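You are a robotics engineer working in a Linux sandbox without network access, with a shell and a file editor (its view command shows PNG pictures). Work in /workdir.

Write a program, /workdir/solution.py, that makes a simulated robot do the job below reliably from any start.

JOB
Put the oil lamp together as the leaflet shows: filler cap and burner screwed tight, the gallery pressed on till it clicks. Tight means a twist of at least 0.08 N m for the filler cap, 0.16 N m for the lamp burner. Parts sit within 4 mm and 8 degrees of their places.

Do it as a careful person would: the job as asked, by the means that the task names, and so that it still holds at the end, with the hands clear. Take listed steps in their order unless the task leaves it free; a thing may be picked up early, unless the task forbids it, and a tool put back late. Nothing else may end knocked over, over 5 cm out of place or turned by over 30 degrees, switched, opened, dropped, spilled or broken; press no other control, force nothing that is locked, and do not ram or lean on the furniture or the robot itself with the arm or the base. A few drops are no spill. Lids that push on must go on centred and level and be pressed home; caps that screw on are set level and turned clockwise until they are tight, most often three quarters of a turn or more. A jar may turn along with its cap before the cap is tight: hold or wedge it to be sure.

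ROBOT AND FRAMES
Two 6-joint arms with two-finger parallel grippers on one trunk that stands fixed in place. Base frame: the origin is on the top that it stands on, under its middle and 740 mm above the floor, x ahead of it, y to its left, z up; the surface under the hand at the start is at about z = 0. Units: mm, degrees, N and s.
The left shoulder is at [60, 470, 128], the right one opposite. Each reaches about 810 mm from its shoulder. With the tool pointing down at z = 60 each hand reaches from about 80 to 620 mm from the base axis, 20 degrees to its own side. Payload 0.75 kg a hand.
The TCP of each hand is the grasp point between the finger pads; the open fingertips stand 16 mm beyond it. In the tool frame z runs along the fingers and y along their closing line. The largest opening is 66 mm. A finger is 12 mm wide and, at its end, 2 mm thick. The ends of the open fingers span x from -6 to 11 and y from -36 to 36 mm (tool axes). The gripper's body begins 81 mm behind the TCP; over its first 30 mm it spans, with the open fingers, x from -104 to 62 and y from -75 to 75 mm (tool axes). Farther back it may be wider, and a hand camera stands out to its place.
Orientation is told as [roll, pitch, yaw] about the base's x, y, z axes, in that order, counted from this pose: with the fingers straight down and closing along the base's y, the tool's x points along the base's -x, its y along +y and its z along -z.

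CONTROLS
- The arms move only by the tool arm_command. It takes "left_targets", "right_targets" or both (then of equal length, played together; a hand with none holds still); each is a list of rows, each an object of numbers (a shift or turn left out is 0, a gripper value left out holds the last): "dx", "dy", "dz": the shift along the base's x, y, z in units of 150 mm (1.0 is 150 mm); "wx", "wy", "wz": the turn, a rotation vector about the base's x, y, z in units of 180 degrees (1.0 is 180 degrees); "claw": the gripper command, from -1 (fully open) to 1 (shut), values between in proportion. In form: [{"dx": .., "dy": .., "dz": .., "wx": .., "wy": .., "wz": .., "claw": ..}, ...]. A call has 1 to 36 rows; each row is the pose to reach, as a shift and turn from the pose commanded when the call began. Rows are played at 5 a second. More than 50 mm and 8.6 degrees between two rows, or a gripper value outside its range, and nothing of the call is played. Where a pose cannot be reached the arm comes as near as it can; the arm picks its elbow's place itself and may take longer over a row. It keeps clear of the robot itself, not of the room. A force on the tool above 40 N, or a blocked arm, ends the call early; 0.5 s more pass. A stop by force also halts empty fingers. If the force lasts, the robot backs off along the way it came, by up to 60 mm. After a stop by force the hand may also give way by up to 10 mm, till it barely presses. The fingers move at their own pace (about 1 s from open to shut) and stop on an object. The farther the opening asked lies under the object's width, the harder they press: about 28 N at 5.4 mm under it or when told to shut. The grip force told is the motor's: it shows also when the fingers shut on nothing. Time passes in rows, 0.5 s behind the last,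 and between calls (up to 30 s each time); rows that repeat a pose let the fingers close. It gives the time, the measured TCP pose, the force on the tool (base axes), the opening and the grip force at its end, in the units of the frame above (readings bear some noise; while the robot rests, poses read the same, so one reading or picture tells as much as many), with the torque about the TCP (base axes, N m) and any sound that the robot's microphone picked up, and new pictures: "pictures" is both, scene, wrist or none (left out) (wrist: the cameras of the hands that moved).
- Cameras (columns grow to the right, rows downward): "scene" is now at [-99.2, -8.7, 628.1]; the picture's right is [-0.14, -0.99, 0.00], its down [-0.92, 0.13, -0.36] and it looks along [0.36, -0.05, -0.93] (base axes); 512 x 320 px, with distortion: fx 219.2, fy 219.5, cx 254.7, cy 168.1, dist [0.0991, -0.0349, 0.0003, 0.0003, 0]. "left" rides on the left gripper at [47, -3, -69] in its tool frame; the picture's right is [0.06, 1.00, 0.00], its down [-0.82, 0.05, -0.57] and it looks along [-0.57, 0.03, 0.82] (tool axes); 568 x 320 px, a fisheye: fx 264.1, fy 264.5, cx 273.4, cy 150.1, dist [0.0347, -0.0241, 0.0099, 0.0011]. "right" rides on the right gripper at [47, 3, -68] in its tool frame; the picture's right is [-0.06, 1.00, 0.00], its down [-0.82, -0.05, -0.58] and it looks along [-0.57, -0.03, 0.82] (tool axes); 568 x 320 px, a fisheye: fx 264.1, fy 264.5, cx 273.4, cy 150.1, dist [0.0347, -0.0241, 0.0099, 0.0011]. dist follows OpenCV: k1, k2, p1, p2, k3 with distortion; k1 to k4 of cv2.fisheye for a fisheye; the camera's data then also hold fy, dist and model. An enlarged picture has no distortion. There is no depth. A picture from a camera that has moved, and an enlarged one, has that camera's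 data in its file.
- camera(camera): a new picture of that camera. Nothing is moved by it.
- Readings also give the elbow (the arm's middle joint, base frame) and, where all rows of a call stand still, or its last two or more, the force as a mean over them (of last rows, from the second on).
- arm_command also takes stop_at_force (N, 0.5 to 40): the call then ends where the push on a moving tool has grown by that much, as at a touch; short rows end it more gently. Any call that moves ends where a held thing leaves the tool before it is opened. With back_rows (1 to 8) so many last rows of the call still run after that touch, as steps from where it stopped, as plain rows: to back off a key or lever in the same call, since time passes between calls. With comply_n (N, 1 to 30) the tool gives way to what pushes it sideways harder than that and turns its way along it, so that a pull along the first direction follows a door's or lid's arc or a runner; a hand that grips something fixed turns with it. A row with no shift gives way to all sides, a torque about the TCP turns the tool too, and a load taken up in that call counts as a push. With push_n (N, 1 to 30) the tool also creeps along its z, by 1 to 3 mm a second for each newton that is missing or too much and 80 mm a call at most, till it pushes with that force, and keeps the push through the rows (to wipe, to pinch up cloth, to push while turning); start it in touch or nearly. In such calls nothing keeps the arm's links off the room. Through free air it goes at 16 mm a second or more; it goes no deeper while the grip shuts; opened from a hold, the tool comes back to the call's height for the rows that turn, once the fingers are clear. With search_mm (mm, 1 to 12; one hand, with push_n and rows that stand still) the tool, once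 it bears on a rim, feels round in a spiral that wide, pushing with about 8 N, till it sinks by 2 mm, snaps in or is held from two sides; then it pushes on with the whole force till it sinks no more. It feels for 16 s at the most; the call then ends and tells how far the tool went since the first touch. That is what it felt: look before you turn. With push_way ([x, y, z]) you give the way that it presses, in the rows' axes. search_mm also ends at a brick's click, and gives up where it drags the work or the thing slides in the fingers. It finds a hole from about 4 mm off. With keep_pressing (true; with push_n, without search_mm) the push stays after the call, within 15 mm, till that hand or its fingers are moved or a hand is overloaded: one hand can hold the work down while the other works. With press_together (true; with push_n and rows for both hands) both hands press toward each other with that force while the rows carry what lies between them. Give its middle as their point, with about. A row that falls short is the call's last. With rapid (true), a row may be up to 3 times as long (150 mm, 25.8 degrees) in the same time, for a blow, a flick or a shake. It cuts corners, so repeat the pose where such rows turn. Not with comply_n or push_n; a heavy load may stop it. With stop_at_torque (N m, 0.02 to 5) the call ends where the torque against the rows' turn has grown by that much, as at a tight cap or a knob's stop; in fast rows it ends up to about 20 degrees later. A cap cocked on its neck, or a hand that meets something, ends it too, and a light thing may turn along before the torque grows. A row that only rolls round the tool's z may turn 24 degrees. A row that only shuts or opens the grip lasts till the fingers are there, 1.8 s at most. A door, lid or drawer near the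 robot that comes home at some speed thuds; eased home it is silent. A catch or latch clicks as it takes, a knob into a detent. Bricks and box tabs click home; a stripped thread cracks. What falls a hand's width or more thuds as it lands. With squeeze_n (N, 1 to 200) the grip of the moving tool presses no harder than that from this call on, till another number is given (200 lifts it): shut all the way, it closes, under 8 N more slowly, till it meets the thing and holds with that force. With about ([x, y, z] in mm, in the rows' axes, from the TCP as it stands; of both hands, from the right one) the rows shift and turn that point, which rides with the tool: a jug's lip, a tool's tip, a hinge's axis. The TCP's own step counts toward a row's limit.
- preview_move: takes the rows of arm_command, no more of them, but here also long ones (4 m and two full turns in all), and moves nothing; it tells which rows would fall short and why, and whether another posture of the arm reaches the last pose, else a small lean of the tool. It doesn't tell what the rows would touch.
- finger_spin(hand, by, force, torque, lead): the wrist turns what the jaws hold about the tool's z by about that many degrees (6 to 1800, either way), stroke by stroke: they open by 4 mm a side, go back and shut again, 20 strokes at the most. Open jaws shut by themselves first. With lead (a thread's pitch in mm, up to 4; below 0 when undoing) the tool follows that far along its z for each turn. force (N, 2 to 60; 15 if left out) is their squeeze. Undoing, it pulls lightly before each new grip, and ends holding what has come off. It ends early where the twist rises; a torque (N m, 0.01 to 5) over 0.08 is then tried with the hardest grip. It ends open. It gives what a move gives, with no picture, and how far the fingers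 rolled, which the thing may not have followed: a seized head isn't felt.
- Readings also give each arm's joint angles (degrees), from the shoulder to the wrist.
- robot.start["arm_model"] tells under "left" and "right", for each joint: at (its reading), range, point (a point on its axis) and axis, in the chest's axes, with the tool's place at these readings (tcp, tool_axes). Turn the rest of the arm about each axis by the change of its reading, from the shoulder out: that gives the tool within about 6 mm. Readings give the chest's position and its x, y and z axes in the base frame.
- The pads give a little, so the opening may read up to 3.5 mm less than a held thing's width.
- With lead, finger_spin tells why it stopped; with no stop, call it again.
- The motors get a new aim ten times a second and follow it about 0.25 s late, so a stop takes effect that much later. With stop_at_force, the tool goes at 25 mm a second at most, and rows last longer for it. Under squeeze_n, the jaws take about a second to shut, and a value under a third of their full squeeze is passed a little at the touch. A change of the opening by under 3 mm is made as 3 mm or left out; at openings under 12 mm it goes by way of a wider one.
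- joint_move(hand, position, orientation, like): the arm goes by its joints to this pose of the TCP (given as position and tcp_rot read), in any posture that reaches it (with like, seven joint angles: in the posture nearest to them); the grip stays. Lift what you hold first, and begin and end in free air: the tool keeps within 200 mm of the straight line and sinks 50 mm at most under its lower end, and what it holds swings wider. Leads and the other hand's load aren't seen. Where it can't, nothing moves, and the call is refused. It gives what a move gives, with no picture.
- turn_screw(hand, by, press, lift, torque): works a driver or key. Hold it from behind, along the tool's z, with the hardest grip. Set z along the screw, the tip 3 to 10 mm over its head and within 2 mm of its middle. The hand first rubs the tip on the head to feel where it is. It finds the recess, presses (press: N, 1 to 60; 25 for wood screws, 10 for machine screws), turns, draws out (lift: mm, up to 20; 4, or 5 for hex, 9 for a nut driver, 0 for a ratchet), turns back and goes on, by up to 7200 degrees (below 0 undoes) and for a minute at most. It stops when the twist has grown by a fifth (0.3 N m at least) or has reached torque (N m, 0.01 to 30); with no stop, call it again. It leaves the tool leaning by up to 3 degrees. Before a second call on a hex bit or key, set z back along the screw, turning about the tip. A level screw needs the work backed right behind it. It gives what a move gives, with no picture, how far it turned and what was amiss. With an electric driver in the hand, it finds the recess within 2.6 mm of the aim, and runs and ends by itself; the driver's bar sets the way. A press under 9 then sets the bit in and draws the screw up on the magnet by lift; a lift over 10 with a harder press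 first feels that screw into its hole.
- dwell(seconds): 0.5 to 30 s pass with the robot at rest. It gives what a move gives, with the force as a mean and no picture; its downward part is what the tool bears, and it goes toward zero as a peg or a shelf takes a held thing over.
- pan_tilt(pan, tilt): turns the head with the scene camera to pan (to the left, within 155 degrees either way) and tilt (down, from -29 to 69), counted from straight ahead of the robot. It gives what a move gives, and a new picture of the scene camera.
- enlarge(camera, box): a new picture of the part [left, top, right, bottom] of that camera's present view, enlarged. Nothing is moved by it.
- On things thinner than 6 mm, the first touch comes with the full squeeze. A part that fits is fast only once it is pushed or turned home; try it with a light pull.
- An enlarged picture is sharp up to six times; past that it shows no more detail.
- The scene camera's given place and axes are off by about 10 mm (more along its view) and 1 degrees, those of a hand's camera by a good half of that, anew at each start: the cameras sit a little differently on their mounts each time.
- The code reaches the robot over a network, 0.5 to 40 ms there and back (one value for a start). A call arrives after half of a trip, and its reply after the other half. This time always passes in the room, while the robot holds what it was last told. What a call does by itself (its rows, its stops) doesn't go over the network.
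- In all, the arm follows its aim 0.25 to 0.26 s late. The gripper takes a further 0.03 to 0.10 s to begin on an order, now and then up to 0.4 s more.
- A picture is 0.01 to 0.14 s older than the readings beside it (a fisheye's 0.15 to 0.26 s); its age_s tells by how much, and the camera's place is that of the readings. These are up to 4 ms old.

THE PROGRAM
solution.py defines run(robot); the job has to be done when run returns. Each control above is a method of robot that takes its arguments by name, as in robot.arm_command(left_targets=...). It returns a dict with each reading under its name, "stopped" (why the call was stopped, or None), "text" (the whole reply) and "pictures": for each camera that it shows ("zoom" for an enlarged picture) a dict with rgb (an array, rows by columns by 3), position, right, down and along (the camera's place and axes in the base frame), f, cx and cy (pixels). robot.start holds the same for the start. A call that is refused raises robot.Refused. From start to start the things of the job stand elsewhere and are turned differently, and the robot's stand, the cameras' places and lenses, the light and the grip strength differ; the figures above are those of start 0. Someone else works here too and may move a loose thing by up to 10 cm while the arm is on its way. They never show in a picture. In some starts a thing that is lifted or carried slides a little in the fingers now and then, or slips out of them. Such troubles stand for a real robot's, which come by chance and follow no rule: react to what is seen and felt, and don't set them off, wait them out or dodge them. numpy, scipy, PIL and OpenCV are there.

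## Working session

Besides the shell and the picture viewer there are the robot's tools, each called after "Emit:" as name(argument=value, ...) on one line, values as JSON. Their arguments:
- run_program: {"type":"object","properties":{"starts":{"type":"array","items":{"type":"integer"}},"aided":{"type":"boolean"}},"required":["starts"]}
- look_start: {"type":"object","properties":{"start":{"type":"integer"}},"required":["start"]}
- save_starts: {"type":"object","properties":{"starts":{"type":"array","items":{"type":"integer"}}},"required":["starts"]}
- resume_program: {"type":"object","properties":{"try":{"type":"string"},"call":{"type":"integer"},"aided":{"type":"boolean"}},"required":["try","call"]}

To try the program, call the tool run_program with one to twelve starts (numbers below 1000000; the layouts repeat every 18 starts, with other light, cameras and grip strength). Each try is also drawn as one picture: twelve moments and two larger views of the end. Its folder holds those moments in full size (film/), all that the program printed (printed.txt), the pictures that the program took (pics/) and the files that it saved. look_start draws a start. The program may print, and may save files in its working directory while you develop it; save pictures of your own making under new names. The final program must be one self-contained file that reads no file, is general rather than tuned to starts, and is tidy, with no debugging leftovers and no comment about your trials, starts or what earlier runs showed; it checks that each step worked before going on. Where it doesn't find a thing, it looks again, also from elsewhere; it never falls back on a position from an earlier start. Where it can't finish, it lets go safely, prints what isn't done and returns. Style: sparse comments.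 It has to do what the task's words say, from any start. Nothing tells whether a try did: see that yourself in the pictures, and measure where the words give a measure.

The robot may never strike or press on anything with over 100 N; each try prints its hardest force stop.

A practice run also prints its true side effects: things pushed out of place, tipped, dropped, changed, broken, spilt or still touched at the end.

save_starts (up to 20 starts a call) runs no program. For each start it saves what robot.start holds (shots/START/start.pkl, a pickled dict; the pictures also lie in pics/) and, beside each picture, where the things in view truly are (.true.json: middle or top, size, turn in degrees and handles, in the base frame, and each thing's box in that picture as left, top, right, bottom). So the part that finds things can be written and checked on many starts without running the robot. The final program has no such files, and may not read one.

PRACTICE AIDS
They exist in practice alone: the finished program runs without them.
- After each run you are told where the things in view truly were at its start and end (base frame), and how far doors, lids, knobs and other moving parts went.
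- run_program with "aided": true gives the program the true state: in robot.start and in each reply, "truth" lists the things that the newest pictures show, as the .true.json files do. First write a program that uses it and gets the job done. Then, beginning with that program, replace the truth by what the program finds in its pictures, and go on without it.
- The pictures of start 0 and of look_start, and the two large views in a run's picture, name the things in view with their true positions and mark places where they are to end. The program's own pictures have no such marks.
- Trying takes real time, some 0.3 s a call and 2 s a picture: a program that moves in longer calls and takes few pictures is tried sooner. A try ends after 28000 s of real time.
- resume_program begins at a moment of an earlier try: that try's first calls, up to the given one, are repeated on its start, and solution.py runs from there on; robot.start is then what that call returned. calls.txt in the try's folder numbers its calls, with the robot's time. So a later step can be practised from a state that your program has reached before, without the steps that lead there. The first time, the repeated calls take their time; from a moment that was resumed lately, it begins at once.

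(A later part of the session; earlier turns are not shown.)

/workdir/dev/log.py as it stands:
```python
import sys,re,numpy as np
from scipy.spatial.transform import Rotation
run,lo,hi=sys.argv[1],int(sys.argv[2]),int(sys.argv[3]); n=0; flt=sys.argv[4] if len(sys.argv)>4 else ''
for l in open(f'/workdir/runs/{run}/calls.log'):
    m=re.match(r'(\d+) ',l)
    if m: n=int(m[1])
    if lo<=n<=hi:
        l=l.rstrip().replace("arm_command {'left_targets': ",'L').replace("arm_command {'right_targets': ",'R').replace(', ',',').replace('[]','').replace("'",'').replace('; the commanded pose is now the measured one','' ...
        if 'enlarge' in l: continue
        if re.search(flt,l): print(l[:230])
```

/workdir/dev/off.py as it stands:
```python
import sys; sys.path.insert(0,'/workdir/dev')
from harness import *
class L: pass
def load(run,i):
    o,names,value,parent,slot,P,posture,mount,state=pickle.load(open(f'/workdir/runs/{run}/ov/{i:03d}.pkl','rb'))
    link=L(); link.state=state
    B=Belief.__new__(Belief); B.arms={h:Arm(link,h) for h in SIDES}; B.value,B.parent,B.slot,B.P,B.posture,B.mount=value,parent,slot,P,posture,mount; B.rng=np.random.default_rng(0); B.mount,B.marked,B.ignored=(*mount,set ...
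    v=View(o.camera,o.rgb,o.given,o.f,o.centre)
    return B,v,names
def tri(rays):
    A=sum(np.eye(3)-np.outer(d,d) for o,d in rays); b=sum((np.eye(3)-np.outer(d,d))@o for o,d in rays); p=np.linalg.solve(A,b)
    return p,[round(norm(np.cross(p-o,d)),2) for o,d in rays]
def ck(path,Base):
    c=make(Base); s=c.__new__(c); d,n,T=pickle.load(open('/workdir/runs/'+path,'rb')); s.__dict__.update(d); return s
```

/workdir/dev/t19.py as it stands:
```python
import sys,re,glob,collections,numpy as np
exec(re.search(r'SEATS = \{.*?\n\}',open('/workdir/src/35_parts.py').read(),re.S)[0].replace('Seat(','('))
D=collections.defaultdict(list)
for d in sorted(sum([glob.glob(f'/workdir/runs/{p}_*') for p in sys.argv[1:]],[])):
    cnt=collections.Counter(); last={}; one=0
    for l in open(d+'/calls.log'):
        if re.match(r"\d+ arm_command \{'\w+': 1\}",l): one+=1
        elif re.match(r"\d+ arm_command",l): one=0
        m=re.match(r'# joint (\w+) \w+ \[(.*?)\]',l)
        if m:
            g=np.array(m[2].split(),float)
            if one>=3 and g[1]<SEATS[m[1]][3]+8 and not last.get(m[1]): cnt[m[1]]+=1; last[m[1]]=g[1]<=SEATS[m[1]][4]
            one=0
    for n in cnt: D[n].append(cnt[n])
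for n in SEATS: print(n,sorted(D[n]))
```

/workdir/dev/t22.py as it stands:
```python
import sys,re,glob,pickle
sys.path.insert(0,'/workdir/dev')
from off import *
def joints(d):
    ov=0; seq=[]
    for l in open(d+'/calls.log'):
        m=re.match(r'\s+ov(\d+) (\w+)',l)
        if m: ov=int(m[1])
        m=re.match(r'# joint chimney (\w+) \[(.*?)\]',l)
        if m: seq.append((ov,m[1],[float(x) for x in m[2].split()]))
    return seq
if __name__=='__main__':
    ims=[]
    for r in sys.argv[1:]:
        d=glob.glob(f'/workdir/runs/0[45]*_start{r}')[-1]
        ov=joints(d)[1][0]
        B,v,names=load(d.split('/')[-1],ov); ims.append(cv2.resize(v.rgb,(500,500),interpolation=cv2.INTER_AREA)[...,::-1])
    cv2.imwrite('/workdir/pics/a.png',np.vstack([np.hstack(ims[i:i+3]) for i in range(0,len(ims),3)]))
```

```bash
cd /workdir && python3 dev/t19.py 051 && cat build.py dev/go.py && python3 dev/log.py 051_start199 740 800 | cut -c1-220
```

```text
font [1, 1, 1, 1, 1, 1, 1, 1, 1, 1, 1, 1]
cap [1, 1, 1, 1, 1, 1, 1, 1, 1, 1, 1, 1]
burner [1, 1, 1, 1, 1, 1, 1, 1, 1, 1, 1, 1]
ring [1, 1, 1, 1, 1, 1, 1, 1, 1, 1, 1, 1]
wick [1, 1, 1, 1, 1, 1, 1, 1, 1, 1, 1, 1]
spreader [1, 1, 1, 1, 1, 1, 1, 1, 1, 1, 1, 1]
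gallery [1, 1, 1, 1, 1, 1, 1, 1, 1, 1, 1, 2]
chimney [1, 1, 1, 1, 1, 1, 1, 1, 1, 1, 2, 2]
shade [1, 1, 1, 1, 1, 1, 1, 1, 1, 1, 1, 1]
import glob,sys
src=''.join(open(f).read() for f in sorted(glob.glob('/workdir/src/*.py')))
open('/workdir/dev/lib.py','w').write(src)
if len(sys.argv)>1: open('/workdir/solution.py','w').write(src)
from harness import *
import traceback
class Go(make(Job)):
    def note(s,*a): print('#',*a,file=s.link.robot.f,flush=True)
    def cmp(s,n):
        t=s.link.robot.truth.get(n)
        if not t or n not in s.belief.value or not s.aided: return ''
        return f"truth {t['centre']} t{t['tilt']} {t['foot_top_z']} est {s.pose(n)@(Z*HEIGHT[n]/2)}"
    def mount(s,n):
        s.quiet_ck(n); t=time.time(); s.note('mount',n)
        super().mount(n); s.note('mounted',n,s.cmp(n))
    def quiet_ck(s,name):
        spy=s.link.robot; s.link.robot=None
        pickle.dump((s.__dict__,spy.n,spy.truth),open(f'ck_{name}.pkl','wb')); s.link.robot=spy
    def grasp(s,n,plan):
        s.note('grasp',n,plan.hand,round(angle(plan.grip.axis,-Z))); super().grasp(n,plan)
    def recover(s):
        s.note('recover',s.nov,traceback.format_exc()[-900:].replace('\n',' | ')); super().recover()
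    def get_bearings(s):
        t=time.time(); super().get_bearings(); s.note('bearings')
        if s.aided: s.note('errs',{n[:3]:np.round((s.pose(n)@(Z*HEIGHT[n]/2)-s.link.robot.truth[n]['centre'])[:2]).tolist() for n in SHAPES})
    def look_at_joint(s,c,n):
        r=super().look_at_joint(c,n); s.note('joint',n,c,np.array(s.gap(n,s.seat(n))),s.cmp(n)); return r
import builtins
def qprint(*a,**k):
    t=' '.join(map(str,a))
    if t.endswith('is on.'): return
    if 'bore a twist' in t: return builtins.print(t.split()[1][0]+t.split()[-3],end=' ')
    if 'dropped' in t: return
    builtins.print(t.replace('Trying again: ',f'~[{SPY[0].n}] ').replace('; the commanded pose is now the measured one',''),flush=True)
lib.print=qprint
def go(robot):
    J=Go(Spy(robot)); J.aided=bool(robot.start.get('truth')); t=time.time(); J.assemble(); print(f'total {time.time()-t:.0f}s, robot {J.link.state["time"]}, calls {J.link.robot.n}')
def again(robot,path,names):
    J=Go.resume(robot,path); J.aided=bool(robot.start.get('truth'))
    try:
        for n in names: J.mount(n)
    finally: J.leave()
740 L1} 941.9 [177.4,59.2,126.3] [-1.1,2.3,-178.6] F [0.9,-5.1,18.5] T [0.29,0.17,0.03] o 27.5 0.0 
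741 L1} 942.6 [177.4,59.6,125.4] [-1.0,2.4,-178.5] F [0.4,-3.2,21.0] T [0.3,0.26,0.06] o 27.5 0.0 [heard: snap]
742 L1} 943.4 [177.7,59.8,125.5] [-0.9,2.3,-178.4] F [1.0,-4.0,5.7] T [0.18,-0.04,0.0] o 27.4 0.0 
743 L11} 946.1 [177.3,62.2,178.5] [-1.4,2.2,-177.9] F [0.4,1.4,-5.2] T [-0.18,-0.13,-0.01] o 28.1 0.0 
   ov132 left f797 fon94 bur83 rin90 wic99 spr99 gal95
# mounted gallery truth [176.0,61.0,110.0] t0 [96.0,124.0] est [183.2  56.  109.9]
# mount chimney
# grasp chimney right 30
746 L18} 956.2 [260.1,392.4,257.6] [2.5,2.2,-49.4] F [5.7,-3.5,4.6] T [-0.08,-0.18,-0.04] o 66.0 0.0 
747 L7} 958.2 [196.8,467.7,275.3] [3.4,1.1,-1.6] F [5.2,-1.8,5.0] T [-0.02,-0.17,-0.06] o 66.0 0.0 
748 R27} 964.1 [-127.2,-102.0,176.6] [3.0,-30.1,149.4] F [1.2,-0.2,3.6] T [-0.16,-0.03,0.11] o 64.9 0.1 
   ov133 scene f1200 chi51
   ov134 right f462 chi65
   ov135 right f462 chi65
752 R11} 967.1 [-141.4,-94.1,144.2] [3.3,-29.4,148.3] F [0.6,-0.1,2.7] T [-0.18,-0.08,0.12] o 49.0 0.1 
   ov136 right f369 chi68
   ov137 right f369 chi68
754 R1} 968.2 [-142.9,-93.7,142.6] [3.2,-29.7,148.9] F [0.6,1.1,3.7] T [-0.22,-0.05,0.06] o 49.0 0.1 
755 R1} 969.0 [-143.1,-92.3,140.8] [2.9,-29.7,149.0] F [0.4,0.4,4.2] T [-0.17,-0.05,0.04] o 49.0 0.1 
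756 R1} 969.7 [-143.4,-92.5,139.6] [2.9,-29.7,149.0] F [0.8,1.0,5.0] T [-0.18,-0.1,0.08] o 49.0 0.1 
757 R1} 970.4 [-143.6,-91.8,137.7] [2.8,-29.6,149.0] F [0.1,1.3,3.5] T [-0.19,-0.09,0.11] o 49.0 0.0 
758 R1} 971.1 [-145.2,-91.6,136.1] [2.8,-29.6,149.1] F [0.6,0.3,3.8] T [-0.17,-0.08,0.15] o 49.0 0.0 
759 R1} 971.9 [-146.7,-91.9,133.2] [3.3,-29.6,148.9] F [0.8,-0.7,2.9] T [-0.18,-0.07,0.1] o 49.0 0.0 
760 R1} 972.6 [-147.1,-91.4,130.9] [3.4,-29.5,148.8] F [0.8,-1.5,3.2] T [-0.17,-0.09,0.09] o 49.0 0.0 
761 R1} 973.3 [-147.3,-90.9,128.0] [3.6,-29.3,148.7] F [2.6,-5.1,1.4] T [-0.21,-0.13,0.11] o 49.0 0.1 
762 R2,squeeze_n: 200} 974.7 [-147.3,-90.1,127.9] [3.4,-29.4,148.7] F [-0.6,2.9,-0.7] T [-0.11,0.04,0.01] o 33.7 32.9 
763 R8} 976.9 [-147.9,-90.4,154.0] [3.7,-29.1,149.1] F [-0.8,0.4,-6.3] T [0.16,0.06,-0.1] o 32.1 33.7 
764 R28} 983.3 [184.8,47.9,293.6] [1.8,-28.3,93.6] F [-3.8,-12.8,-7.8] T [0.13,-0.08,-0.05] o 32.1 33.2 
   ov138 right f376 sta95 fon56 bur57 rin89 wic63 spr92 gal84 chi40
   ov139 right f376 sta96 fon56 bur61 rin89 wic62 spr92 gal84 chi49
# joint chimney right [ 8.5 59.8  2.4] truth [180.0,60.0,223.0] t2 [147.0,299.0] est [186.4  52.9 243.9]
766 L18} 988.8 [236.8,226.1,271.9] [-25.8,-39.8,-118.1] F [-7.4,4.3,-5.0] T [0.07,-0.17,0.14] o 66.0 0.0 
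767 L14} 992.1 [237.6,108.3,158.7] [1.8,-63.0,-155.0] F [1.4,-1.4,2.8] T [0.04,0.07,-0.21] o 66.0 0.1 
768 R7} 994.0 [181.5,52.8,280.7] [4.1,-29.4,92.4] F [4.4,14.9,5.6] T [-0.24,0.0,0.06] o 32.1 33.5 
   ov140 right f353 fon72 bur59 rin87 wic73 spr88 gal86 chi38
   ov141 right f353 fon72 bur60 rin86 wic73 spr88 gal86 chi41
# joint chimney right [ 2.2 46.7  0.2] truth [174.0,66.0,210.0] t1 [134.0,286.0] est [181.3  58.7 230.7]
   ov142 left f576 bur96 rin83 wic90 spr82 gal90 chi25
# joint chimney left [ 2.1 46.6  0.2] truth [174.0,66.0,210.0] t1 [135.0,286.0] est [181.4  58.9 230.7]
# recover 142 Traceback (most recent call last): |   File "/workdir/dev/lib.py",line 2503,in persist |     return step() |   File "/workdir/dev/lib.py",line 2516,in step |     self.attempt(name,holds) |     ~~~~~~~~~~~~^
771 L1} 996.9 [236.9,108.9,158.0] [1.2,-63.2,-154.4] F [-2.0,1.8,-1.4] T [-0.01,-0.21,0.1] o 66.0 0.0 
772 R1} 997.6 [181.6,53.1,279.5] [4.1,-29.6,92.4] F [2.9,10.1,3.8] T [-0.17,-0.04,0.01] o 32.1 32.6 
773 R6} 999.3 [181.0,52.3,290.7] [3.8,-30.0,92.7] F [-4.3,-12.2,-8.4] T [0.21,0.02,-0.02] o 32.1 33.0 
774 L29} 1005.7 [198.1,469.0,274.2] [2.9,0.4,-1.1] F [4.7,-1.4,4.7] T [-0.1,-0.21,-0.07] o 66.0 0.0 
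775 R4} 1007.1 [183.6,50.9,290.6] [4.4,-29.4,92.0] F [-4.4,-12.0,-9.0] T [0.14,-0.11,-0.07] o 32.1 32.8 
   ov143 right f352 sta100 fon68 bur58 rin90 wic73 spr91 gal84 chi42
   ov144 right f352 sta100 fon68 bur59 rin89 wic72 spr91 gal84 chi40
# joint chimney right [ 5.7 54.8  3.4] truth [176.0,64.0,220.0] t1 [144.0,296.0] est [183.8  58.6 238.8]
777 L18} 1012.1 [238.4,226.9,272.7] [-24.6,-40.1,-118.4] F [-7.8,4.4,-5.6] T [0.02,-0.2,0.14] o 66.0 0.0 
778 L14} 1015.4 [237.2,108.6,158.8] [2.1,-62.8,-155.1] F [2.1,-0.7,2.8] T [0.01,0.14,-0.14] o 66.0 0.1 
779 R8} 1017.6 [181.7,52.0,289.3] [4.6,-26.5,92.4] F [3.6,10.7,6.6] T [-0.26,0.03,0.0] o 32.1 32.5 
   ov145 right f400 sta100 fon64 bur63 rin87 wic63 spr88 gal82 chi42
   ov146 right f400 sta100 fon61 bur63 rin88 wic64 spr89 gal82 chi45
# joint chimney right [ 9.6 52.9  4.5] truth [174.0,62.0,218.0] t2 [142.0,294.0] est [182.2  53.3 236.8]
   ov147 left f562 bur100 rin86 wic89 spr81 gal93 chi20
# joint chimney left [ 9.8 52.9  4.5] truth [174.0,62.0,218.0] t2 [142.0,294.0] est [182.3  53.4 236.8]
782 R9} 1021.4 [182.0,51.8,269.2] [5.2,-32.0,91.4] F [3.9,11.0,8.7] T [-0.37,0.06,0.04] o 32.1 32.7 
   ov148 right f334 fon76 bur68 rin88 wic66 spr82 gal87 chi43
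   ov149 right f334 fon74 bur70 rin88 wic65 spr83 gal87 chi41
# joint chimney right [ 3.1 32.4  0.8] truth [173.0,66.0,199.0] t2 [123.0,275.0] est [183.4  55.5 216.5]
   ov150 left f630 bur91 rin84 wic80 spr86 gal90 chi31
# joint chimney left [ 3.1 32.4  0.9] truth [173.0,66.0,199.0] t2 [123.0,275.0] est [183.5  55.6 216.5]
785 R1} 1023.5 [182.1,52.2,269.2] [5.1,-32.2,91.4] F [3.4,9.0,11.0] T [-0.46,0.08,0.01] o 32.1 33.3 
786 R1} 1024.2 [182.3,52.3,269.1] [5.2,-32.6,91.3] F [3.8,9.1,11.1] T [-0.45,-0.11,0.01] o 32.1 32.9 
787 R1} 1025.0 [182.2,52.2,269.0] [5.2,-32.9,91.3] F [2.0,5.2,8.2] T [-0.05,-0.18,-0.08] o 32.1 33.1 
788 R1} 1025.7 [181.9,52.0,269.1] [5.1,-32.9,91.7] F [0.6,1.4,4.1] T [0.08,-0.17,-0.05] o 32.1 33.1 
789 R1} 1026.5 [182.3,51.9,269.1] [5.3,-33.0,91.6] F [3.5,6.6,11.1] T [-0.34,-0.22,0.03] o 32.1 32.7 
790 R1} 1027.2 [182.4,52.1,269.0] [5.4,-33.3,91.5] F [3.8,7.1,14.0] T [-0.4,-0.17,-0.02] o 32.1 33.2 
791 R1} 1027.9 [182.1,51.6,269.1] [5.5,-33.3,91.5] F [-2.2,-8.1,0.9] T [0.48,-0.27,-0.1] o 32.1 33.2 
792 R1} 1028.6 [182.0,51.5,269.0] [5.5,-33.2,91.5] F [1.0,0.9,8.6] T [-0.02,-0.2,-0.01] o 32.1 32.9 
793 R1} 1029.3 [182.0,51.6,269.0] [5.5,-33.2,91.4] F [2.6,2.8,13.3] T [-0.38,-0.09,0.07] o 32.1 33.0 
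794 R1} 1030.1 [181.9,52.4,269.0] [5.5,-33.6,91.2] F [2.4,0.9,12.2] T [-0.01,-0.23,-0.04] o 32.1 33.0 
   ov151 right f308 fon70 bur63 rin87 wic66 spr88 gal88 chi48
   ov152 right f308 fon76 bur65 rin88 wic65 spr88 gal88 chi84
# joint chimney right [ 8.  14.9  1.8] truth [173.0,66.0,199.0] t2 [123.0,275.0] est [179.7  62.8 199. ]
   ov153 left f727 bur93 rin80 wic85 spr86 gal93 chi83
# joint chimney left [ 8.1 14.5  1.8] truth [173.0,66.0,199.0] t2 [123.0,275.0] est [179.2  62.5 198.6]
797 R1} 1032.2 [181.6,52.6,269.0] [5.4,-33.6,91.3] F [-0.3,-1.4,5.7] T [-0.1,0.02,0.07] o 32.1 33.1 
798 R7} 1034.1 [182.0,53.2,270.5] [5.7,-32.3,91.5] F [-3.4,-9.7,-7.3] T [0.2,0.01,-0.01] o 32.1 32.7 
799 R10} 1036.6 [183.9,50.0,279.3] [4.0,-32.2,92.4] F [3.4,11.0,3.6] T [-0.24,0.09,0.05] o 32.1 33.1 
   ov154 right f329 fon68 bur75 rin86 wic70 spr90 gal86 chi81
   ov155 right f329 fon65 bur71 rin87 wic70 spr90 gal86 chi64
# joint chimney right [ 0.8 25.   0.4] truth [177.0,62.0,209.0] t0 [134.0,284.0] est [182.8  58.6 209.1]
```

View /workdir/runs/051_start187/film.png

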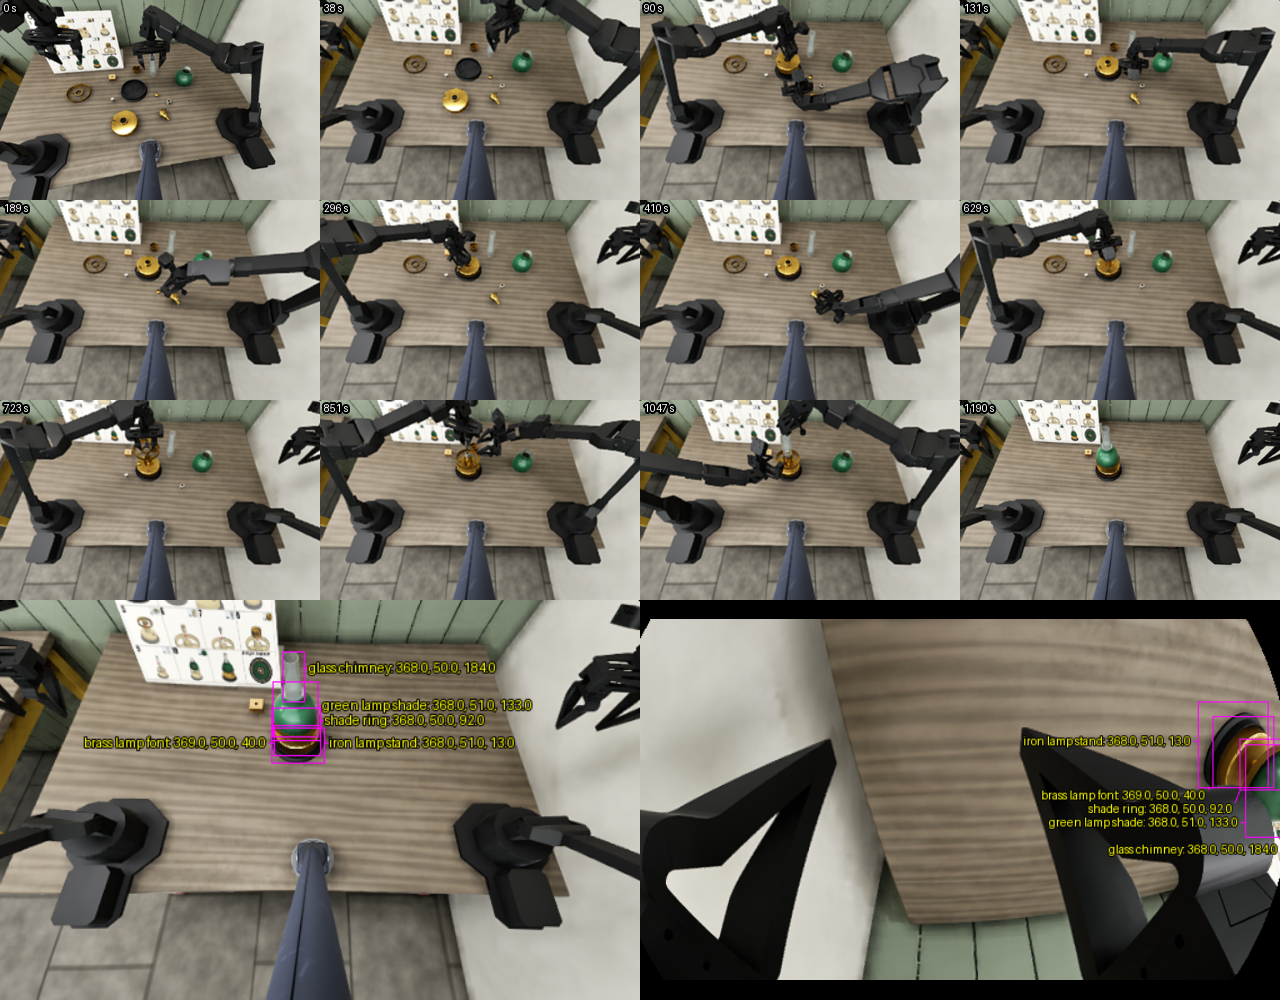

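```bash
cd /workdir && cat src/40_belief.py | sed -n 95,283p; grep -n "def observe_anew" -A48 src/6*.py | cut -d- -f3- | head -90; cat dev/t26.py; cat src/35_parts.py
```

```text
        """The font turns in its stand as the cap comes tight: keep its filler under the cap."""
        if "cap" in self.value and self.on_lamp("cap"):
            cap = self.value["cap"]
            at, turn = np.r_[SEATS["cap"].at[:2], cap.p[2]], bearing(cap.p)
            if norm(cap.p - at) > 0.8:
                self.value["font"] = self.value["font"] @ Pose(R=about(2, turn))
                self.doubt("font", [0, 0, 0, 0, 0, 0.5 + abs(turn) / 3])
                self.put("cap", Pose(at, cap.R), [0.2, 0.2, 1, 0.3, 0.3, 1], "font")

    def eye(self, camera, given=None):
        return given @ self.value["head"] if camera == "scene" else self.pose(camera) @ self.value[camera + " eye"]

    def block_twists(self, name, frame):
        G = np.zeros((6, len(self.P)))
        origin = frame @ self.value[name].p
        G[:, self.slot[name]] = np.c_[np.r_[frame.R, np.zeros((3, 3))], twist_columns(origin, frame.R.T)]
        return G

    def twists(self, name):
        """How a part or tool moves in the base frame with each number of the state."""
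        if name in self.arms:
            base = self.value[name + " base"]
            _, _, points, axes = links(SIDES[name], self.posture[name] + self.error(name))
            G = self.block_twists(name + " base", Pose())
            for block in (" joints", " play"):
                G[:, self.slot[name + block]] = twist_columns(base @ points, axes @ base.R.T)
            return G
        parent = self.parent[name]
        if parent is None:
            return self.block_twists(name, Pose())
        return self.twists(parent) + self.block_twists(name, self.pose(parent))

    def eye_twists(self, view):
        if view.camera == "scene":
            return self.block_twists("head", view.given)
        return self.twists(view.camera) + self.block_twists(view.camera + " eye", self.pose(view.camera))

    def apply(self, values, step):
        self.value = {name: v.nudged(step[self.slot[name]]) if isinstance(v, Pose) else v + step[self.slot[name]]
                      for name, v in values.items()}

    def hidden(self, points, eye, own):
        hidden = np.zeros(len(points), bool)
        for name in self.parts:
            pose = self.pose(name)
            middle = pose @ (Z * HEIGHT[name] / 2)
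            near = (np.linalg.norm(np.cross(unit(eye - points), middle - points), axis=1)
                    < np.hypot(RADIUS[name], HEIGHT[name] / 2) + 2) & ~hidden
            if near.any() and (name == own or own not in self.arms):
                local = pose.inv
                for shape in SHAPES[name]:
                    if not shape.glass or (name == own and self.holder(name)):
                        hidden[near] |= shape.hides(local @ points[near], local @ eye)
        for hand, arm in self.arms.items():
            if own != hand:
                local = self.pose(hand).inv
                hidden |= behind_fingers(local @ points, local @ eye, arm.opening)
        return hidden

    def outline(self, view, name, spacing=5.0):
        """Visible edge points and tangents of a part, or of a hand's fingers, in its own frame."""
        eye, pose = self.eye(view.camera, view.given), self.pose(name)
        middle = eye.inv @ (pose @ (Z * HEIGHT.get(name, 0) / 2))
        reach = np.hypot(RADIUS.get(name, 50), HEIGHT.get(name, 50) / 2)
        if middle[2] < 25 or not view.inside(view.pixels(middle), -1.5 * reach * view.f / middle[2]):
            return np.zeros((0, 3)), np.zeros((0, 3))
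        shapes = [finger_edges(self.arms[name].opening)] if name in self.arms else SHAPES[name]
        shapes = shapes + [MARKS[name]] if name in self.marked else shapes
        step = max(spacing * middle[2] / view.f, reach / 25)
        P, T, out, _ = (np.concatenate(x) for x in zip(*[s.edges(pose.inv @ eye.p, step) for s in shapes]))
        seen = (eye.inv @ pose) @ P
        keep = (seen[:, 2] > 20) & view.inside(view.pixels(seen))
        keep[keep] = ~self.hidden(pose @ (P + 0.2 * out)[keep], eye.p, name)
        return P[keep], T[keep]

    def project(self, view, name, P, T):
        """Pixels, edge normals, scale, and how the pixels move with a twist of the part."""
        eye, pose = self.eye(view.camera, view.given), self.pose(name)
        world = pose @ P
        Q = eye.inv @ world
        pixels, scale = view.pixels(Q), view.f / Q[:, 2]
        D = (np.eye(3)[:2] - (Q[:, :2] / Q[:, 2:])[:, :, None] * Z) * scale[:, None, None] @ eye.R.T
        along = unit(np.einsum("nij,nj->ni", D, T @ pose.R.T))
        return pixels, np.c_[along[:, 1], -along[:, 0]], scale, np.concatenate([D, np.cross(world[:, None], D)], 2)

    def spot(self, view, name, pose):
        """Start a part's estimate where a picture shows it, tied to the errors of that camera."""
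        middle, lying = Z * HEIGHT[name] / 2, abs(pose.axis[2]) < 0.99
        self.put(name, pose, spread(pose, pose @ middle, [60, 60, 0.01 + lying], 0.01 + lying * np.array([1, 1, 6])))
        _, _, (scale,), (D,) = self.project(view, name, middle[None], X[None])
        J, pixels = D @ (self.twists(name) - self.eye_twists(view)), max(2, scale * (6 if name == "chimney" else 1))
        self.P -= self.P @ J.T @ np.linalg.solve(J @ self.P @ J.T + pixels ** 2 * np.eye(2), J @ self.P)

    def search(self, view, names):
        """Move the estimates, within their doubt, to where the outlines best follow the picture's edges."""
        pixels, normals, moves, weights = [], [], [], []
        for name in names:
            P, T = self.outline(view, name)
            if len(P) >= 8:
                pick = np.linspace(0, len(P) - 1, min(len(P), max(50, 260 // len(names)))).astype(int)
                u, n, _, D = self.project(view, name, P[pick], T[pick])
                pixels.append(u)
                normals.append(n)
                moves.append(D @ (self.twists(name) - self.eye_twists(view)))
                weights.append(np.full(len(u), min(len(P), 150) ** 0.5 / len(u)))
        if not pixels:
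            return np.zeros(len(self.P))
        pixels, normals, moves, weights = map(np.concatenate, (pixels, normals, moves, weights))
        spread, basis = np.linalg.eigh(self.P)
        root = basis * np.sqrt(np.maximum(spread, 0))
        U, size, V = np.linalg.svd(moves.reshape(-1, len(self.P)) @ root, full_matrices=False)
        shift = size / np.sqrt(len(pixels))
        k = int((shift > 0.7).sum())
        if k == 0:
            return np.zeros(len(self.P))
        modes, shift = U[:, :k] * size[:k], shift[:k]
        crowd = self.rng.normal(size=(int(np.clip(40 * shift[0], 150, 1500)), k)) * 1.3
        crowd[0] = 0
        for blur in np.geomspace(np.clip(shift[0] / 4, 1.5, 4), 1.2, 7):
            at = pixels + (crowd @ modes.T).reshape(len(crowd), -1, 2)
            fit = view.alignment(at, normals, blur) @ weights
            best = crowd[np.argsort(0.025 * (crowd ** 2).sum(1) - fit * np.sqrt(blur))[:20]]
            jitter = self.rng.normal(size=(300, k)) * np.minimum(1.2 * blur / shift, 0.6)
            crowd = np.vstack([best, np.repeat(best, 15, 0) + jitter * self.rng.uniform(0.3, 1.5, (300, 1))])
        return root @ V[:k].T @ best[0]

    def fit(self, view, names, prior, step):
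        """Refine a step from the prior. Returns it, the information gained and each part's share of found edges."""
        info, support = np.zeros_like(self.P), {}
        for reach, sigmas in ((7, (3, 2, 1.4)), (4, (1.2, 0.8, 0.7))):
            self.apply(prior, step)
            found = {}
            for name in names:
                P, T = self.outline(view, name)
                if len(P) >= 8:
                    u, n, scale, _ = self.project(view, name, P, T)
                    loose = np.maximum(1, scale / 4)
                    found[name] = (P, T, u, n, loose, *view.edges_across(u, n, int(reach * loose.mean())))
            for sigma in sigmas:
                info, pull, support = np.zeros_like(self.P), np.zeros(len(self.P)), {}
                for name, (P, T, u0, n, loose, offsets, strengths) in found.items():
                    u, _, scale, D = self.project(view, name, P, T)
                    gaps = offsets - ((u - u0) * n).sum(1)[:, None]
                    odds = strengths * np.exp(-0.5 * (gaps / (sigma * loose)[:, None]) ** 2)
                    gap, odds = gaps[np.arange(len(P)), odds.argmax(1)], odds.max(1)
                    w = odds / (odds + 0.15) / (0.4 ** 2 + (0.15 * scale) ** 2) * min(1, 30 / len(P))
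                    J = np.einsum("ni,nij->nj", n, D) @ (self.twists(name) - self.eye_twists(view))
                    info += J.T @ (J * w[:, None])
                    pull += J.T @ (w * (gap + J @ step))
                    support[name] = (float(np.minimum(1, 2 * odds).mean()), len(P))
                step = self.P @ np.linalg.solve(np.eye(len(self.P)) + info @ self.P, pull)
                self.apply(prior, step)
        return step, info, support

    def find_mark(self, view, name):
        """Turn a part's estimate about its axis till its filler neck or its spokes fit the picture."""
        eye, pose, scores = self.eye(view.camera, view.given), self.pose(name), []
        turns = np.arange(0, 360 if name == "font" else 120, 1.5)
        for turn in turns:
            spun = about(2, turn)
            P, T, _, _ = MARKS[name].edges((pose.inv @ eye.p) @ spun, 2.0)
            u, n, _, _ = self.project(view, name, P @ spun.T, T @ spun.T)
            scores.append(view.alignment(u[None], n, 1.5).mean())
        scores = np.array(scores)
        best = turns[scores.argmax()]
        rival = scores[np.abs(wrap((turns - best) * 240 / len(turns))) > 25].max()
        if scores.max() > max(0.15, 1.5 * rival):
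            self.value[name] = self.value[name] @ Pose(R=about(2, best))
            self.doubt(name, np.r_[0, 0, 0, 1.5 * np.abs(self.value[name].axis)])
            self.marked.add(name)
        return scores.max(), rival

    def observe(self, view, names, least):
        """Update from a picture. Returns the share of edges found for each part that was in view."""
        for hand, arm in self.arms.items():
            self.follow(hand, arm.joints_at(view.given @ self.mount[hand].inv) if hand == view.camera else arm.q)
        prior, names = dict(self.value), [name for name in names if name not in self.ignored]
        step, info, support = self.fit(view, names, prior, self.search(view, names))
        shares = {name: share for name, (share, _) in support.items()}
        good = [name for name in support if shares[name] >= least]
        if good and len(good) < len(support):
            step, info, support = self.fit(view, good, prior, step)
            shares.update({name: share for name, (share, _) in support.items()})
        if good:
            self.P = np.linalg.solve(np.eye(len(self.P)) + self.P @ info, self.P)
            self.P = (self.P + self.P.T) / 2
        else:
            self.value = prior
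        return shares
src/60_hands.py:82:    def observe_anew(self, view, names, shifts):
        """Update from a picture; where things fit poorly, see whether one of these shifts explains it."""
        B = self.belief
        prior = dict(B.value), B.P.copy()
        shares = self.observe(view, names)
        for shift in shifts:
            shown = [name for name in shift.shown_by if name in shares]
            fit = np.mean([shares[name] for name in shown] or 1)
            if fit < shift.below:
                after, (B.value, B.P) = (B.value, B.P), (dict(prior[0]), prior[1].copy())
                for name, sigma in shift.doubts.items():
                    B.doubt(name, sigma)
                widened = prior[0], B.P.copy()
                wider = self.observe(view, names)
                if np.mean([wider.get(name, 0) for name in shown]) > max(0.5, fit + 0.1) \
                        and sum(wider.values()) > sum(shares.values()):
                    shares, prior = wider, widened
                else:
                    B.value, B.P = after
        B.follow_cap()
        return shares

    def shoves(self, name):
        """How work on a part may have turned the font in its stand, or pushed the lamp."""
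        B = self.belief
        lamp = [n for n in B.parts if B.on_lamp(n)]
        doubts = {"stand": [10, 10, 0, 0, 0, 0]} | ({"font": [0, 0, 0, 0, 0, 10]} if "cap" in lamp else {})
        turn = [Shift({"cap": [12, 12, 0, 0, 0, 0]}, ["cap"])] if name == "cap" and name in lamp else []
        return [Shift(doubts, lamp, 0.65)] + turn

    def carried(self, hand):
        B = self.belief
        return [(name, B.value[name]) for name in B.parts if B.parent[name] == hand]

    def joints(self, hand, pose):
        return self.belief.joints(hand, pose.p, pose.R)

    def play(self, hand, path, **options):
        stopped = self.arms[hand].play(path, **options)
        if stopped:
            raise Trouble(stopped)

    def travel(self, hand, goal, opening=None, hold=3):
        """Go round everything to a pose, or to joint readings."""
        arm = self.arms[hand]
        q = self.joints(hand, goal) if isinstance(goal, Pose) else goal
        carried = self.carried(hand)
        path = None if slack(q) <= 0 else self.room.route(hand, arm.q, q, max(arm.opening, opening or 0), carried)
        if path is None:
from t22 import *
class Rep(Fitting):
    def __init__(s): pass
    def picture_of(s,camera,points,border=12): return s.view
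    def observe(s,v,names=None,least=.4):
        r=super().observe(v,names,least); print('    ',' '.join(f'{a[:3]}{b*100:.0f}' for a,b in r.items())); return r
for a in sys.argv[1:]:
    run,ov,name,fn=a.split(':'); B,v,names=load(run,int(ov)); J=Rep(); J.belief=B; J.arms=B.arms; J.view=v; J.fast={'stand',name}
    p=B.pose('stand').p; y=bearing(B.value['font'].R[:,0])
    try: getattr(J,fn)(v.camera,name)
    except Trouble as t: print(t)
    print(a,'stand',p,'->',B.pose('stand').p,'font yaw',round(y),round(bearing(B.value['font'].R[:,0])))


# ---------------------------------------------------------------- the parts

FILLER = Lathe([(0, 41), (11.5, 41), (11.5, 42.8), (7.3, 42.8), (7.3, 50), (6.3, 51), (5.3, 51), (5.3, 50.8),
                (0, 50.8)], at=(50, 0, 0))
SPOKES = Lines(*[[r * heading(a) + s * heading(a + 90) + 3.3 * Z for r in (23, 51)]
                 for a in (0, 120, 240) for s in (-2.5, 2.5)])
MARKS = {"font": FILLER, "ring": SPOKES}
SHAPES = {
    "stand": [Lathe([(0, 0), (80, 0), (80, 5), (72.8, 11), (72, 26), (68.7, 26), (67, 10), (0, 10)])],
    "font": [Lathe([(0, 0), (62, 0), (66, 2.2), (66, 35), (64.8, 38), (19, 45), (19, 60), (14.3, 60), (14.3, 44),
                    (0, 44)])],
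    "cap": [Lathe([(7.6, 0), (12.4, 0), (12.4, 13), (6, 14.5), (0, 15), (0, 8), (7.6, 8)])],
    "burner": [Lathe([(0, 0), (12.5, 0), (13.8, 1.5), (13.8, 8), (21.8, 8), (21.8, 24), (16, 24), (16, 42),
                      (14.6, 43.5), (7.6, 43.5), (7.6, 67), (6.7, 68), (5, 68), (4.5, 50), (0, 50)])],
    "ring": [Lathe([(52, 0), (63, 0), (63, 12.3), (61.3, 12.3), (59.7, 3.3), (52, 3.3)]),
             Lathe([(16.5, 0), (21.1, 0), (21.1, 10), (16.5, 10)])],
    "wick": [Lathe([(8, 0), (11.1, 0), (11.1, 24.5), (10.5, 25.7), (8, 25.7)])],
    "spreader": [Lathe([(0, 0), (3, 0), (4, 1), (4, 18), (7, 18), (7, 31), (9.5, 31), (9.5, 32.5), (0, 32.5)])],
    "gallery": [Lathe([(16, 0), (23.5, 0), (24.6, 5), (25.4, 10), (25.7, 28), (24, 28), (22.5, 17), (22, 13.2),
                       (12.4, 13.2), (12.4, 10), (16, 10)])],
    "chimney": [Lathe([(19, 0), (21.6, 0), (21.6, 22), (25.1, 39.5), (25.1, 55), (17.6, 93), (17.6, 150),
                       (15, 150), (15, 93), (22.5, 55), (22.5, 39.5), (19, 22)], glass=True)],
    "shade": [Lathe([(55.7, 0), (58.4, 0), (58.4, 12), (57.7, 23), (56.2, 31), (51.4, 43.5), (47.2, 52), (42, 60),
                     (35.3, 65.5), (30, 69.5), (30, 88), (27, 88), (27, 68), (50, 42)])],
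}
RADIUS = {name: max(s.a[:, 0].max() for s in shapes if isinstance(s, Lathe)) for name, shapes in SHAPES.items()}
HEIGHT = {name: max(s.a[:, 1].max() for s in shapes if isinstance(s, Lathe)) for name, shapes in SHAPES.items()}

# Where the fingers hold it (height on the part, depth on the tool), its width there, the tool's tilts, its mass.
Grip = namedtuple("Grip", "height depth width tilts mass")
LEANS = (0, 10, -10, 20, -20, 30, 40)
GRIPS = {
    "font": Grip(54, 9, 38, LEANS[:6], 0.3),
    "cap": Grip(9, 10.5, 24.8, LEANS, 0.02),
    "burner": Grip(35, 8, 31.2, LEANS, 0.1),
    "ring": Grip(6, 11, 42.2, LEANS[:6], 0.08),
    "wick": Grip(17, 6, 22.2, LEANS, 0.0),
    "spreader": Grip(30, 7, 19, LEANS, 0.01),
    "gallery": Grip(19, 6, 51.2, LEANS, 0.04),
    "chimney": Grip(125, 0, 35.2, (30, 20, 40, 10, 50, 0, 60, -20), 0.06),
    "shade": Grip(80, 5, 60, (60, 55, 65, 70), 0.2),
}
# Degrees by which a part may sit cocked between the pads; the spreader is held by a thin disc.
SWAY = {name: 6.0 if name == "spreader" else 0.6 for name in GRIPS}
FROM_THE_FOOT = {"burner": Grip(16, 11.5, 43.6, (), 0.1), "cap": Grip(5.7, 10.5, 24.8, (), 0.02),
                 "spreader": Grip(21, 9, 14, (), 0.01)}

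# In the leaflet's order: what it goes on and where; how far above that it is clear of the lamp,
# first meets a close fit, and rests at most before it is screwed or pressed home; its play there.
Seat = namedtuple("Seat", "on at clear entry rest play")
SEATS = {
    "font": Seat("stand", (0, 0, 10), 16, 16, 3, 1.5),
    "cap": Seat("font", (50, 0, 43), 17, 8, 7.2, 0.8),
    "burner": Seat("font", (0, 0, 52), 12, 8, 6.6, 0.8),
    "ring": Seat("burner", (0, 0, 24), 44, 19.5, 2.5, 0.8),
    "wick": Seat("burner", (0, 0, 43.5), 24.5, 24.5, 2.5, 0.7),
    "spreader": Seat("burner", (0, 0, 50), 19, 18, 2.5, 0.7),
    "gallery": Seat("burner", (0, 0, 34), 49, 39, 4.5, 0.8),
    "chimney": Seat("gallery", (0, 0, 13.2), 36, 15, 3, 1.3),
    "shade": Seat("ring", (0, 0, 3.3), 170, 9, 3, 1.3),
}
```

```bash
cd /workdir && sed -n 1,94p src/40_belief.py; sed -n 1,81p src/60_hands.py; cat dev/t22.py | head -30
```

```text
# ---------------------------------------------------------------- what is where

PLAY = np.array([0.04, 0.06, 0.06, 0.12, 0.12, 0.15])


def twist_columns(points, axes):
    return np.c_[np.cross(points, axes), axes].T * np.pi / 180


def spread(pose, pivot, shifts, turns):
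    """Covariance of a pose that may shift, and turn about a pivot, by these deviations."""
    G = np.eye(6)
    G[:3, 3:] = np.radians(np.cross(np.eye(3), pose.p - pivot).T)
    return G @ np.diag(np.square(np.r_[shifts, turns])) @ G.T


class Belief:
    """A Kalman filter over the errors of arms and cameras and the poses of the parts, fed by picture edges."""

    def __init__(self, link, arms):
        self.arms = arms
        self.value, self.parent, self.slot = {}, {}, {}
        self.P = np.zeros((0, 0))
        self.mount, self.posture, self.last_seen = {}, {}, {}
        self.marked, self.ignored = set(), set()
        self.put("head", Pose(), [10, 10, 20, 1.2, 1.2, 1.2])
        for name, arm in arms.items():
            self.mount[name] = arm.pose.inv @ camera_pose(link.robot.start["pictures"][name])
            self.posture[name] = arm.q
            self.put(name + " base", Pose(arm.shoulder), [10, 5, 3, 0.3, 0.3, 0.1])
            self.put(name + " joints", np.zeros(6), [0.5, 0.6, 0.6, 2, 2.5, 3])
            self.put(name + " play", np.zeros(6), PLAY)
            self.put(name + " eye", self.mount[name], [5, 5, 10, 0.6, 0.6, 0.6])
        self.rng = np.random.default_rng(0)

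    def put(self, name, value, sigma, parent=None):
        """Start an estimate afresh; sigma is six deviations or a covariance."""
        if name not in self.slot:
            self.slot[name] = slice(len(self.P), len(self.P) + 6)
            self.P = np.pad(self.P, (0, 6))
        s = self.slot[name]
        self.P[s, :] = self.P[:, s] = 0
        self.P[s, s] = np.diag(np.square(sigma)) if np.ndim(sigma) == 1 else sigma
        self.value[name], self.parent[name] = value, parent

    def doubt(self, name, sigma):
        s = self.slot[name]
        self.P[s, s] += np.diag(np.square(sigma)) if np.ndim(sigma) == 1 else sigma

    def forget(self, name):
        self.last_seen[name] = self.pose(name) @ (Z * HEIGHT[name] / 2) * [1, 1, 0]
        self.marked.discard(name)
        del self.value[name]

    @property
    def parts(self):
        return [name for name in SHAPES if name in self.value]

    def holder(self, name):
        while name is not None and name not in self.arms:
            name = self.parent[name]
        return name

    def on_lamp(self, name):
        return name == "stand" or (self.parent.get(name) in SHAPES and self.on_lamp(self.parent[name]))

    def error(self, hand):
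        return self.value[hand + " joints"] + self.value[hand + " play"]

    def pose(self, name):
        """Pose of a part or of a hand's tool in the base frame."""
        if name in self.arms:
            return self.value[name + " base"] @ forward(SIDES[name], self.posture[name] + self.error(name))
        parent = self.parent[name]
        return self.value[name] if parent is None else self.pose(parent) @ self.value[name]

    def joints(self, hand, p, R):
        """The readings at which a tool truly has these poses."""
        base = self.value[hand + " base"].inv
        return inverse(SIDES[hand], base @ p, base.R @ R) - self.error(hand)

    def follow(self, hand, q):
        """Take new joint readings; the play in the joints changes as they turn."""
        kept = np.exp(-np.abs(q - self.posture[hand]).max() / 25)
        s = self.slot[hand + " play"]
        self.value[hand + " play"] = self.value[hand + " play"] * kept
        self.P[s, :] *= kept
        self.P[:, s] *= kept
        self.doubt(hand + " play", PLAY * np.sqrt(1 - kept ** 2))
        self.posture[hand] = q

    def follow_cap(self):


# ---------------------------------------------------------------- looking and moving

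# How far things may have moved, the parts that would show it, and the share of their edges that rules it out.
Shift = namedtuple("Shift", "doubts shown_by below", defaults=[0.85])


def tool_axes(yaw, tilt=0.0):
    """Fingers down, leaning away from the hand's camera by tilt."""
    return about(2, yaw) @ about(1, -np.asarray(tilt, float)) @ DOWN


def raw_pixels(lens, points):
    """Pixels in a camera's own picture of points in its frame."""
    r = np.maximum(np.hypot(points[..., 0], points[..., 1]), 1e-9)
    k = lens["dist"]
    if lens["model"] == "fisheye":
        t = np.arctan2(r, points[..., 2])
        bent = t * (1 + k[0] * t ** 2 + k[1] * t ** 4 + k[2] * t ** 6 + k[3] * t ** 8)
    else:
        t = np.minimum(r / np.maximum(points[..., 2], 1e-3), 1.7)
        bent = t * (1 + k[0] * t ** 2 + k[1] * t ** 4)
    return points[..., :2] * (bent / r)[..., None] * [lens["f"], lens["fy"]] + [lens["cx"], lens["cy"]]


class Hands:
    def __init__(self, robot):
        self.link = Link(robot)
        self.lens = dict(robot.start["pictures"])
        self.head = camera_pose(self.lens["scene"])
        self.arms = {name: Arm(self.link, name) for name in SIDES}
        self.belief = Belief(self.link, self.arms)
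        self.room = Room(self.belief)

    def pose(self, name):
        for hand, arm in self.arms.items():
            self.belief.follow(hand, arm.q)
        return self.belief.pose(name)

    def eye(self, camera):
        self.pose("left")
        return self.belief.eye(camera, self.head)

    def turn_head(self, pan, tilt):
        reply = self.link.call("pan_tilt", pan=float(pan), tilt=float(np.clip(tilt, -25, 69)))
        self.head = camera_pose(reply["pictures"]["scene"])

    def picture(self, camera, centre, half):
        """An enlarged picture round centre, both in units of the distance along the view."""
        lens = self.lens[camera]
        size = np.array(lens["rgb"].shape[1::-1])
        half = max(half, (42 if camera == "scene" else 46) / lens["f"])
        left, mid, right = raw_pixels(lens, np.array([[centre[0] + s * half, centre[1], 1.0] for s in (-1, 0, 1)]))
        tall = 0.3 * (right[0] - left[0]) if camera == "scene" else 5
        low = np.clip([left[0], mid[1] - tall], 0, size - 10)
        high = np.clip([right[0], mid[1] + tall], low + 10, size)
        zoom = self.link.call("enlarge", camera=camera, box=[float(x) for x in (*low, *high)])["pictures"]["zoom"]
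        return View(camera, zoom["rgb"], camera_pose(zoom), zoom["f"], np.array([zoom["cx"], zoom["cy"]]))

    def picture_of(self, camera, points, border=12.0):
        Q = self.eye(camera).inv @ np.asarray(points, float)
        Q[:, 2] = np.maximum(Q[:, 2], 20)
        flat = np.clip(Q[:, :2] / Q[:, 2:], [-1.3, -1.6], 1.3)
        centre = (flat.min(0) + flat.max(0)) / 2
        if camera in SIDES:
            centre[1] = max(centre[1], -0.6)
        extent = np.abs(flat - centre).max(0) + border / Q[:, 2].mean()
        return self.picture(camera, centre, max(extent[0], extent[1] * (1.6 if camera == "scene" else 1)))

    def look(self, camera, *names, border=12.0):
        """Enlarge these parts, update from all that shows, and return the shares of edges found."""
        points = np.vstack([self.pose(name) @ part_balls(name)[:, :3] for name in names])
        return self.observe(self.picture_of(camera, points, border))

    def survey(self, hand):
        return self.observe(self.picture(hand, (0.0, -0.25), 1.05))

    def observe(self, view, names=None, least=0.4):
        return self.belief.observe(view, self.belief.parts if names is None else names, least)

import sys,re,glob,pickle
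sys.path.insert(0,'/workdir/dev')
from off import *
def joints(d):
    ov=0; seq=[]
    for l in open(d+'/calls.log'):
        m=re.match(r'\s+ov(\d+) (\w+)',l)
        if m: ov=int(m[1])
        m=re.match(r'# joint chimney (\w+) \[(.*?)\]',l)
        if m: seq.append((ov,m[1],[float(x) for x in m[2].split()]))
    return seq
if __name__=='__main__':
    ims=[]
    for r in sys.argv[1:]:
        d=glob.glob(f'/workdir/runs/0[45]*_start{r}')[-1]
        ov=joints(d)[1][0]
        B,v,names=load(d.split('/')[-1],ov); ims.append(cv2.resize(v.rgb,(500,500),interpolation=cv2.INTER_AREA)[...,::-1])
    cv2.imwrite('/workdir/pics/a.png',np.vstack([np.hstack(ims[i:i+3]) for i in range(0,len(ims),3)]))
```

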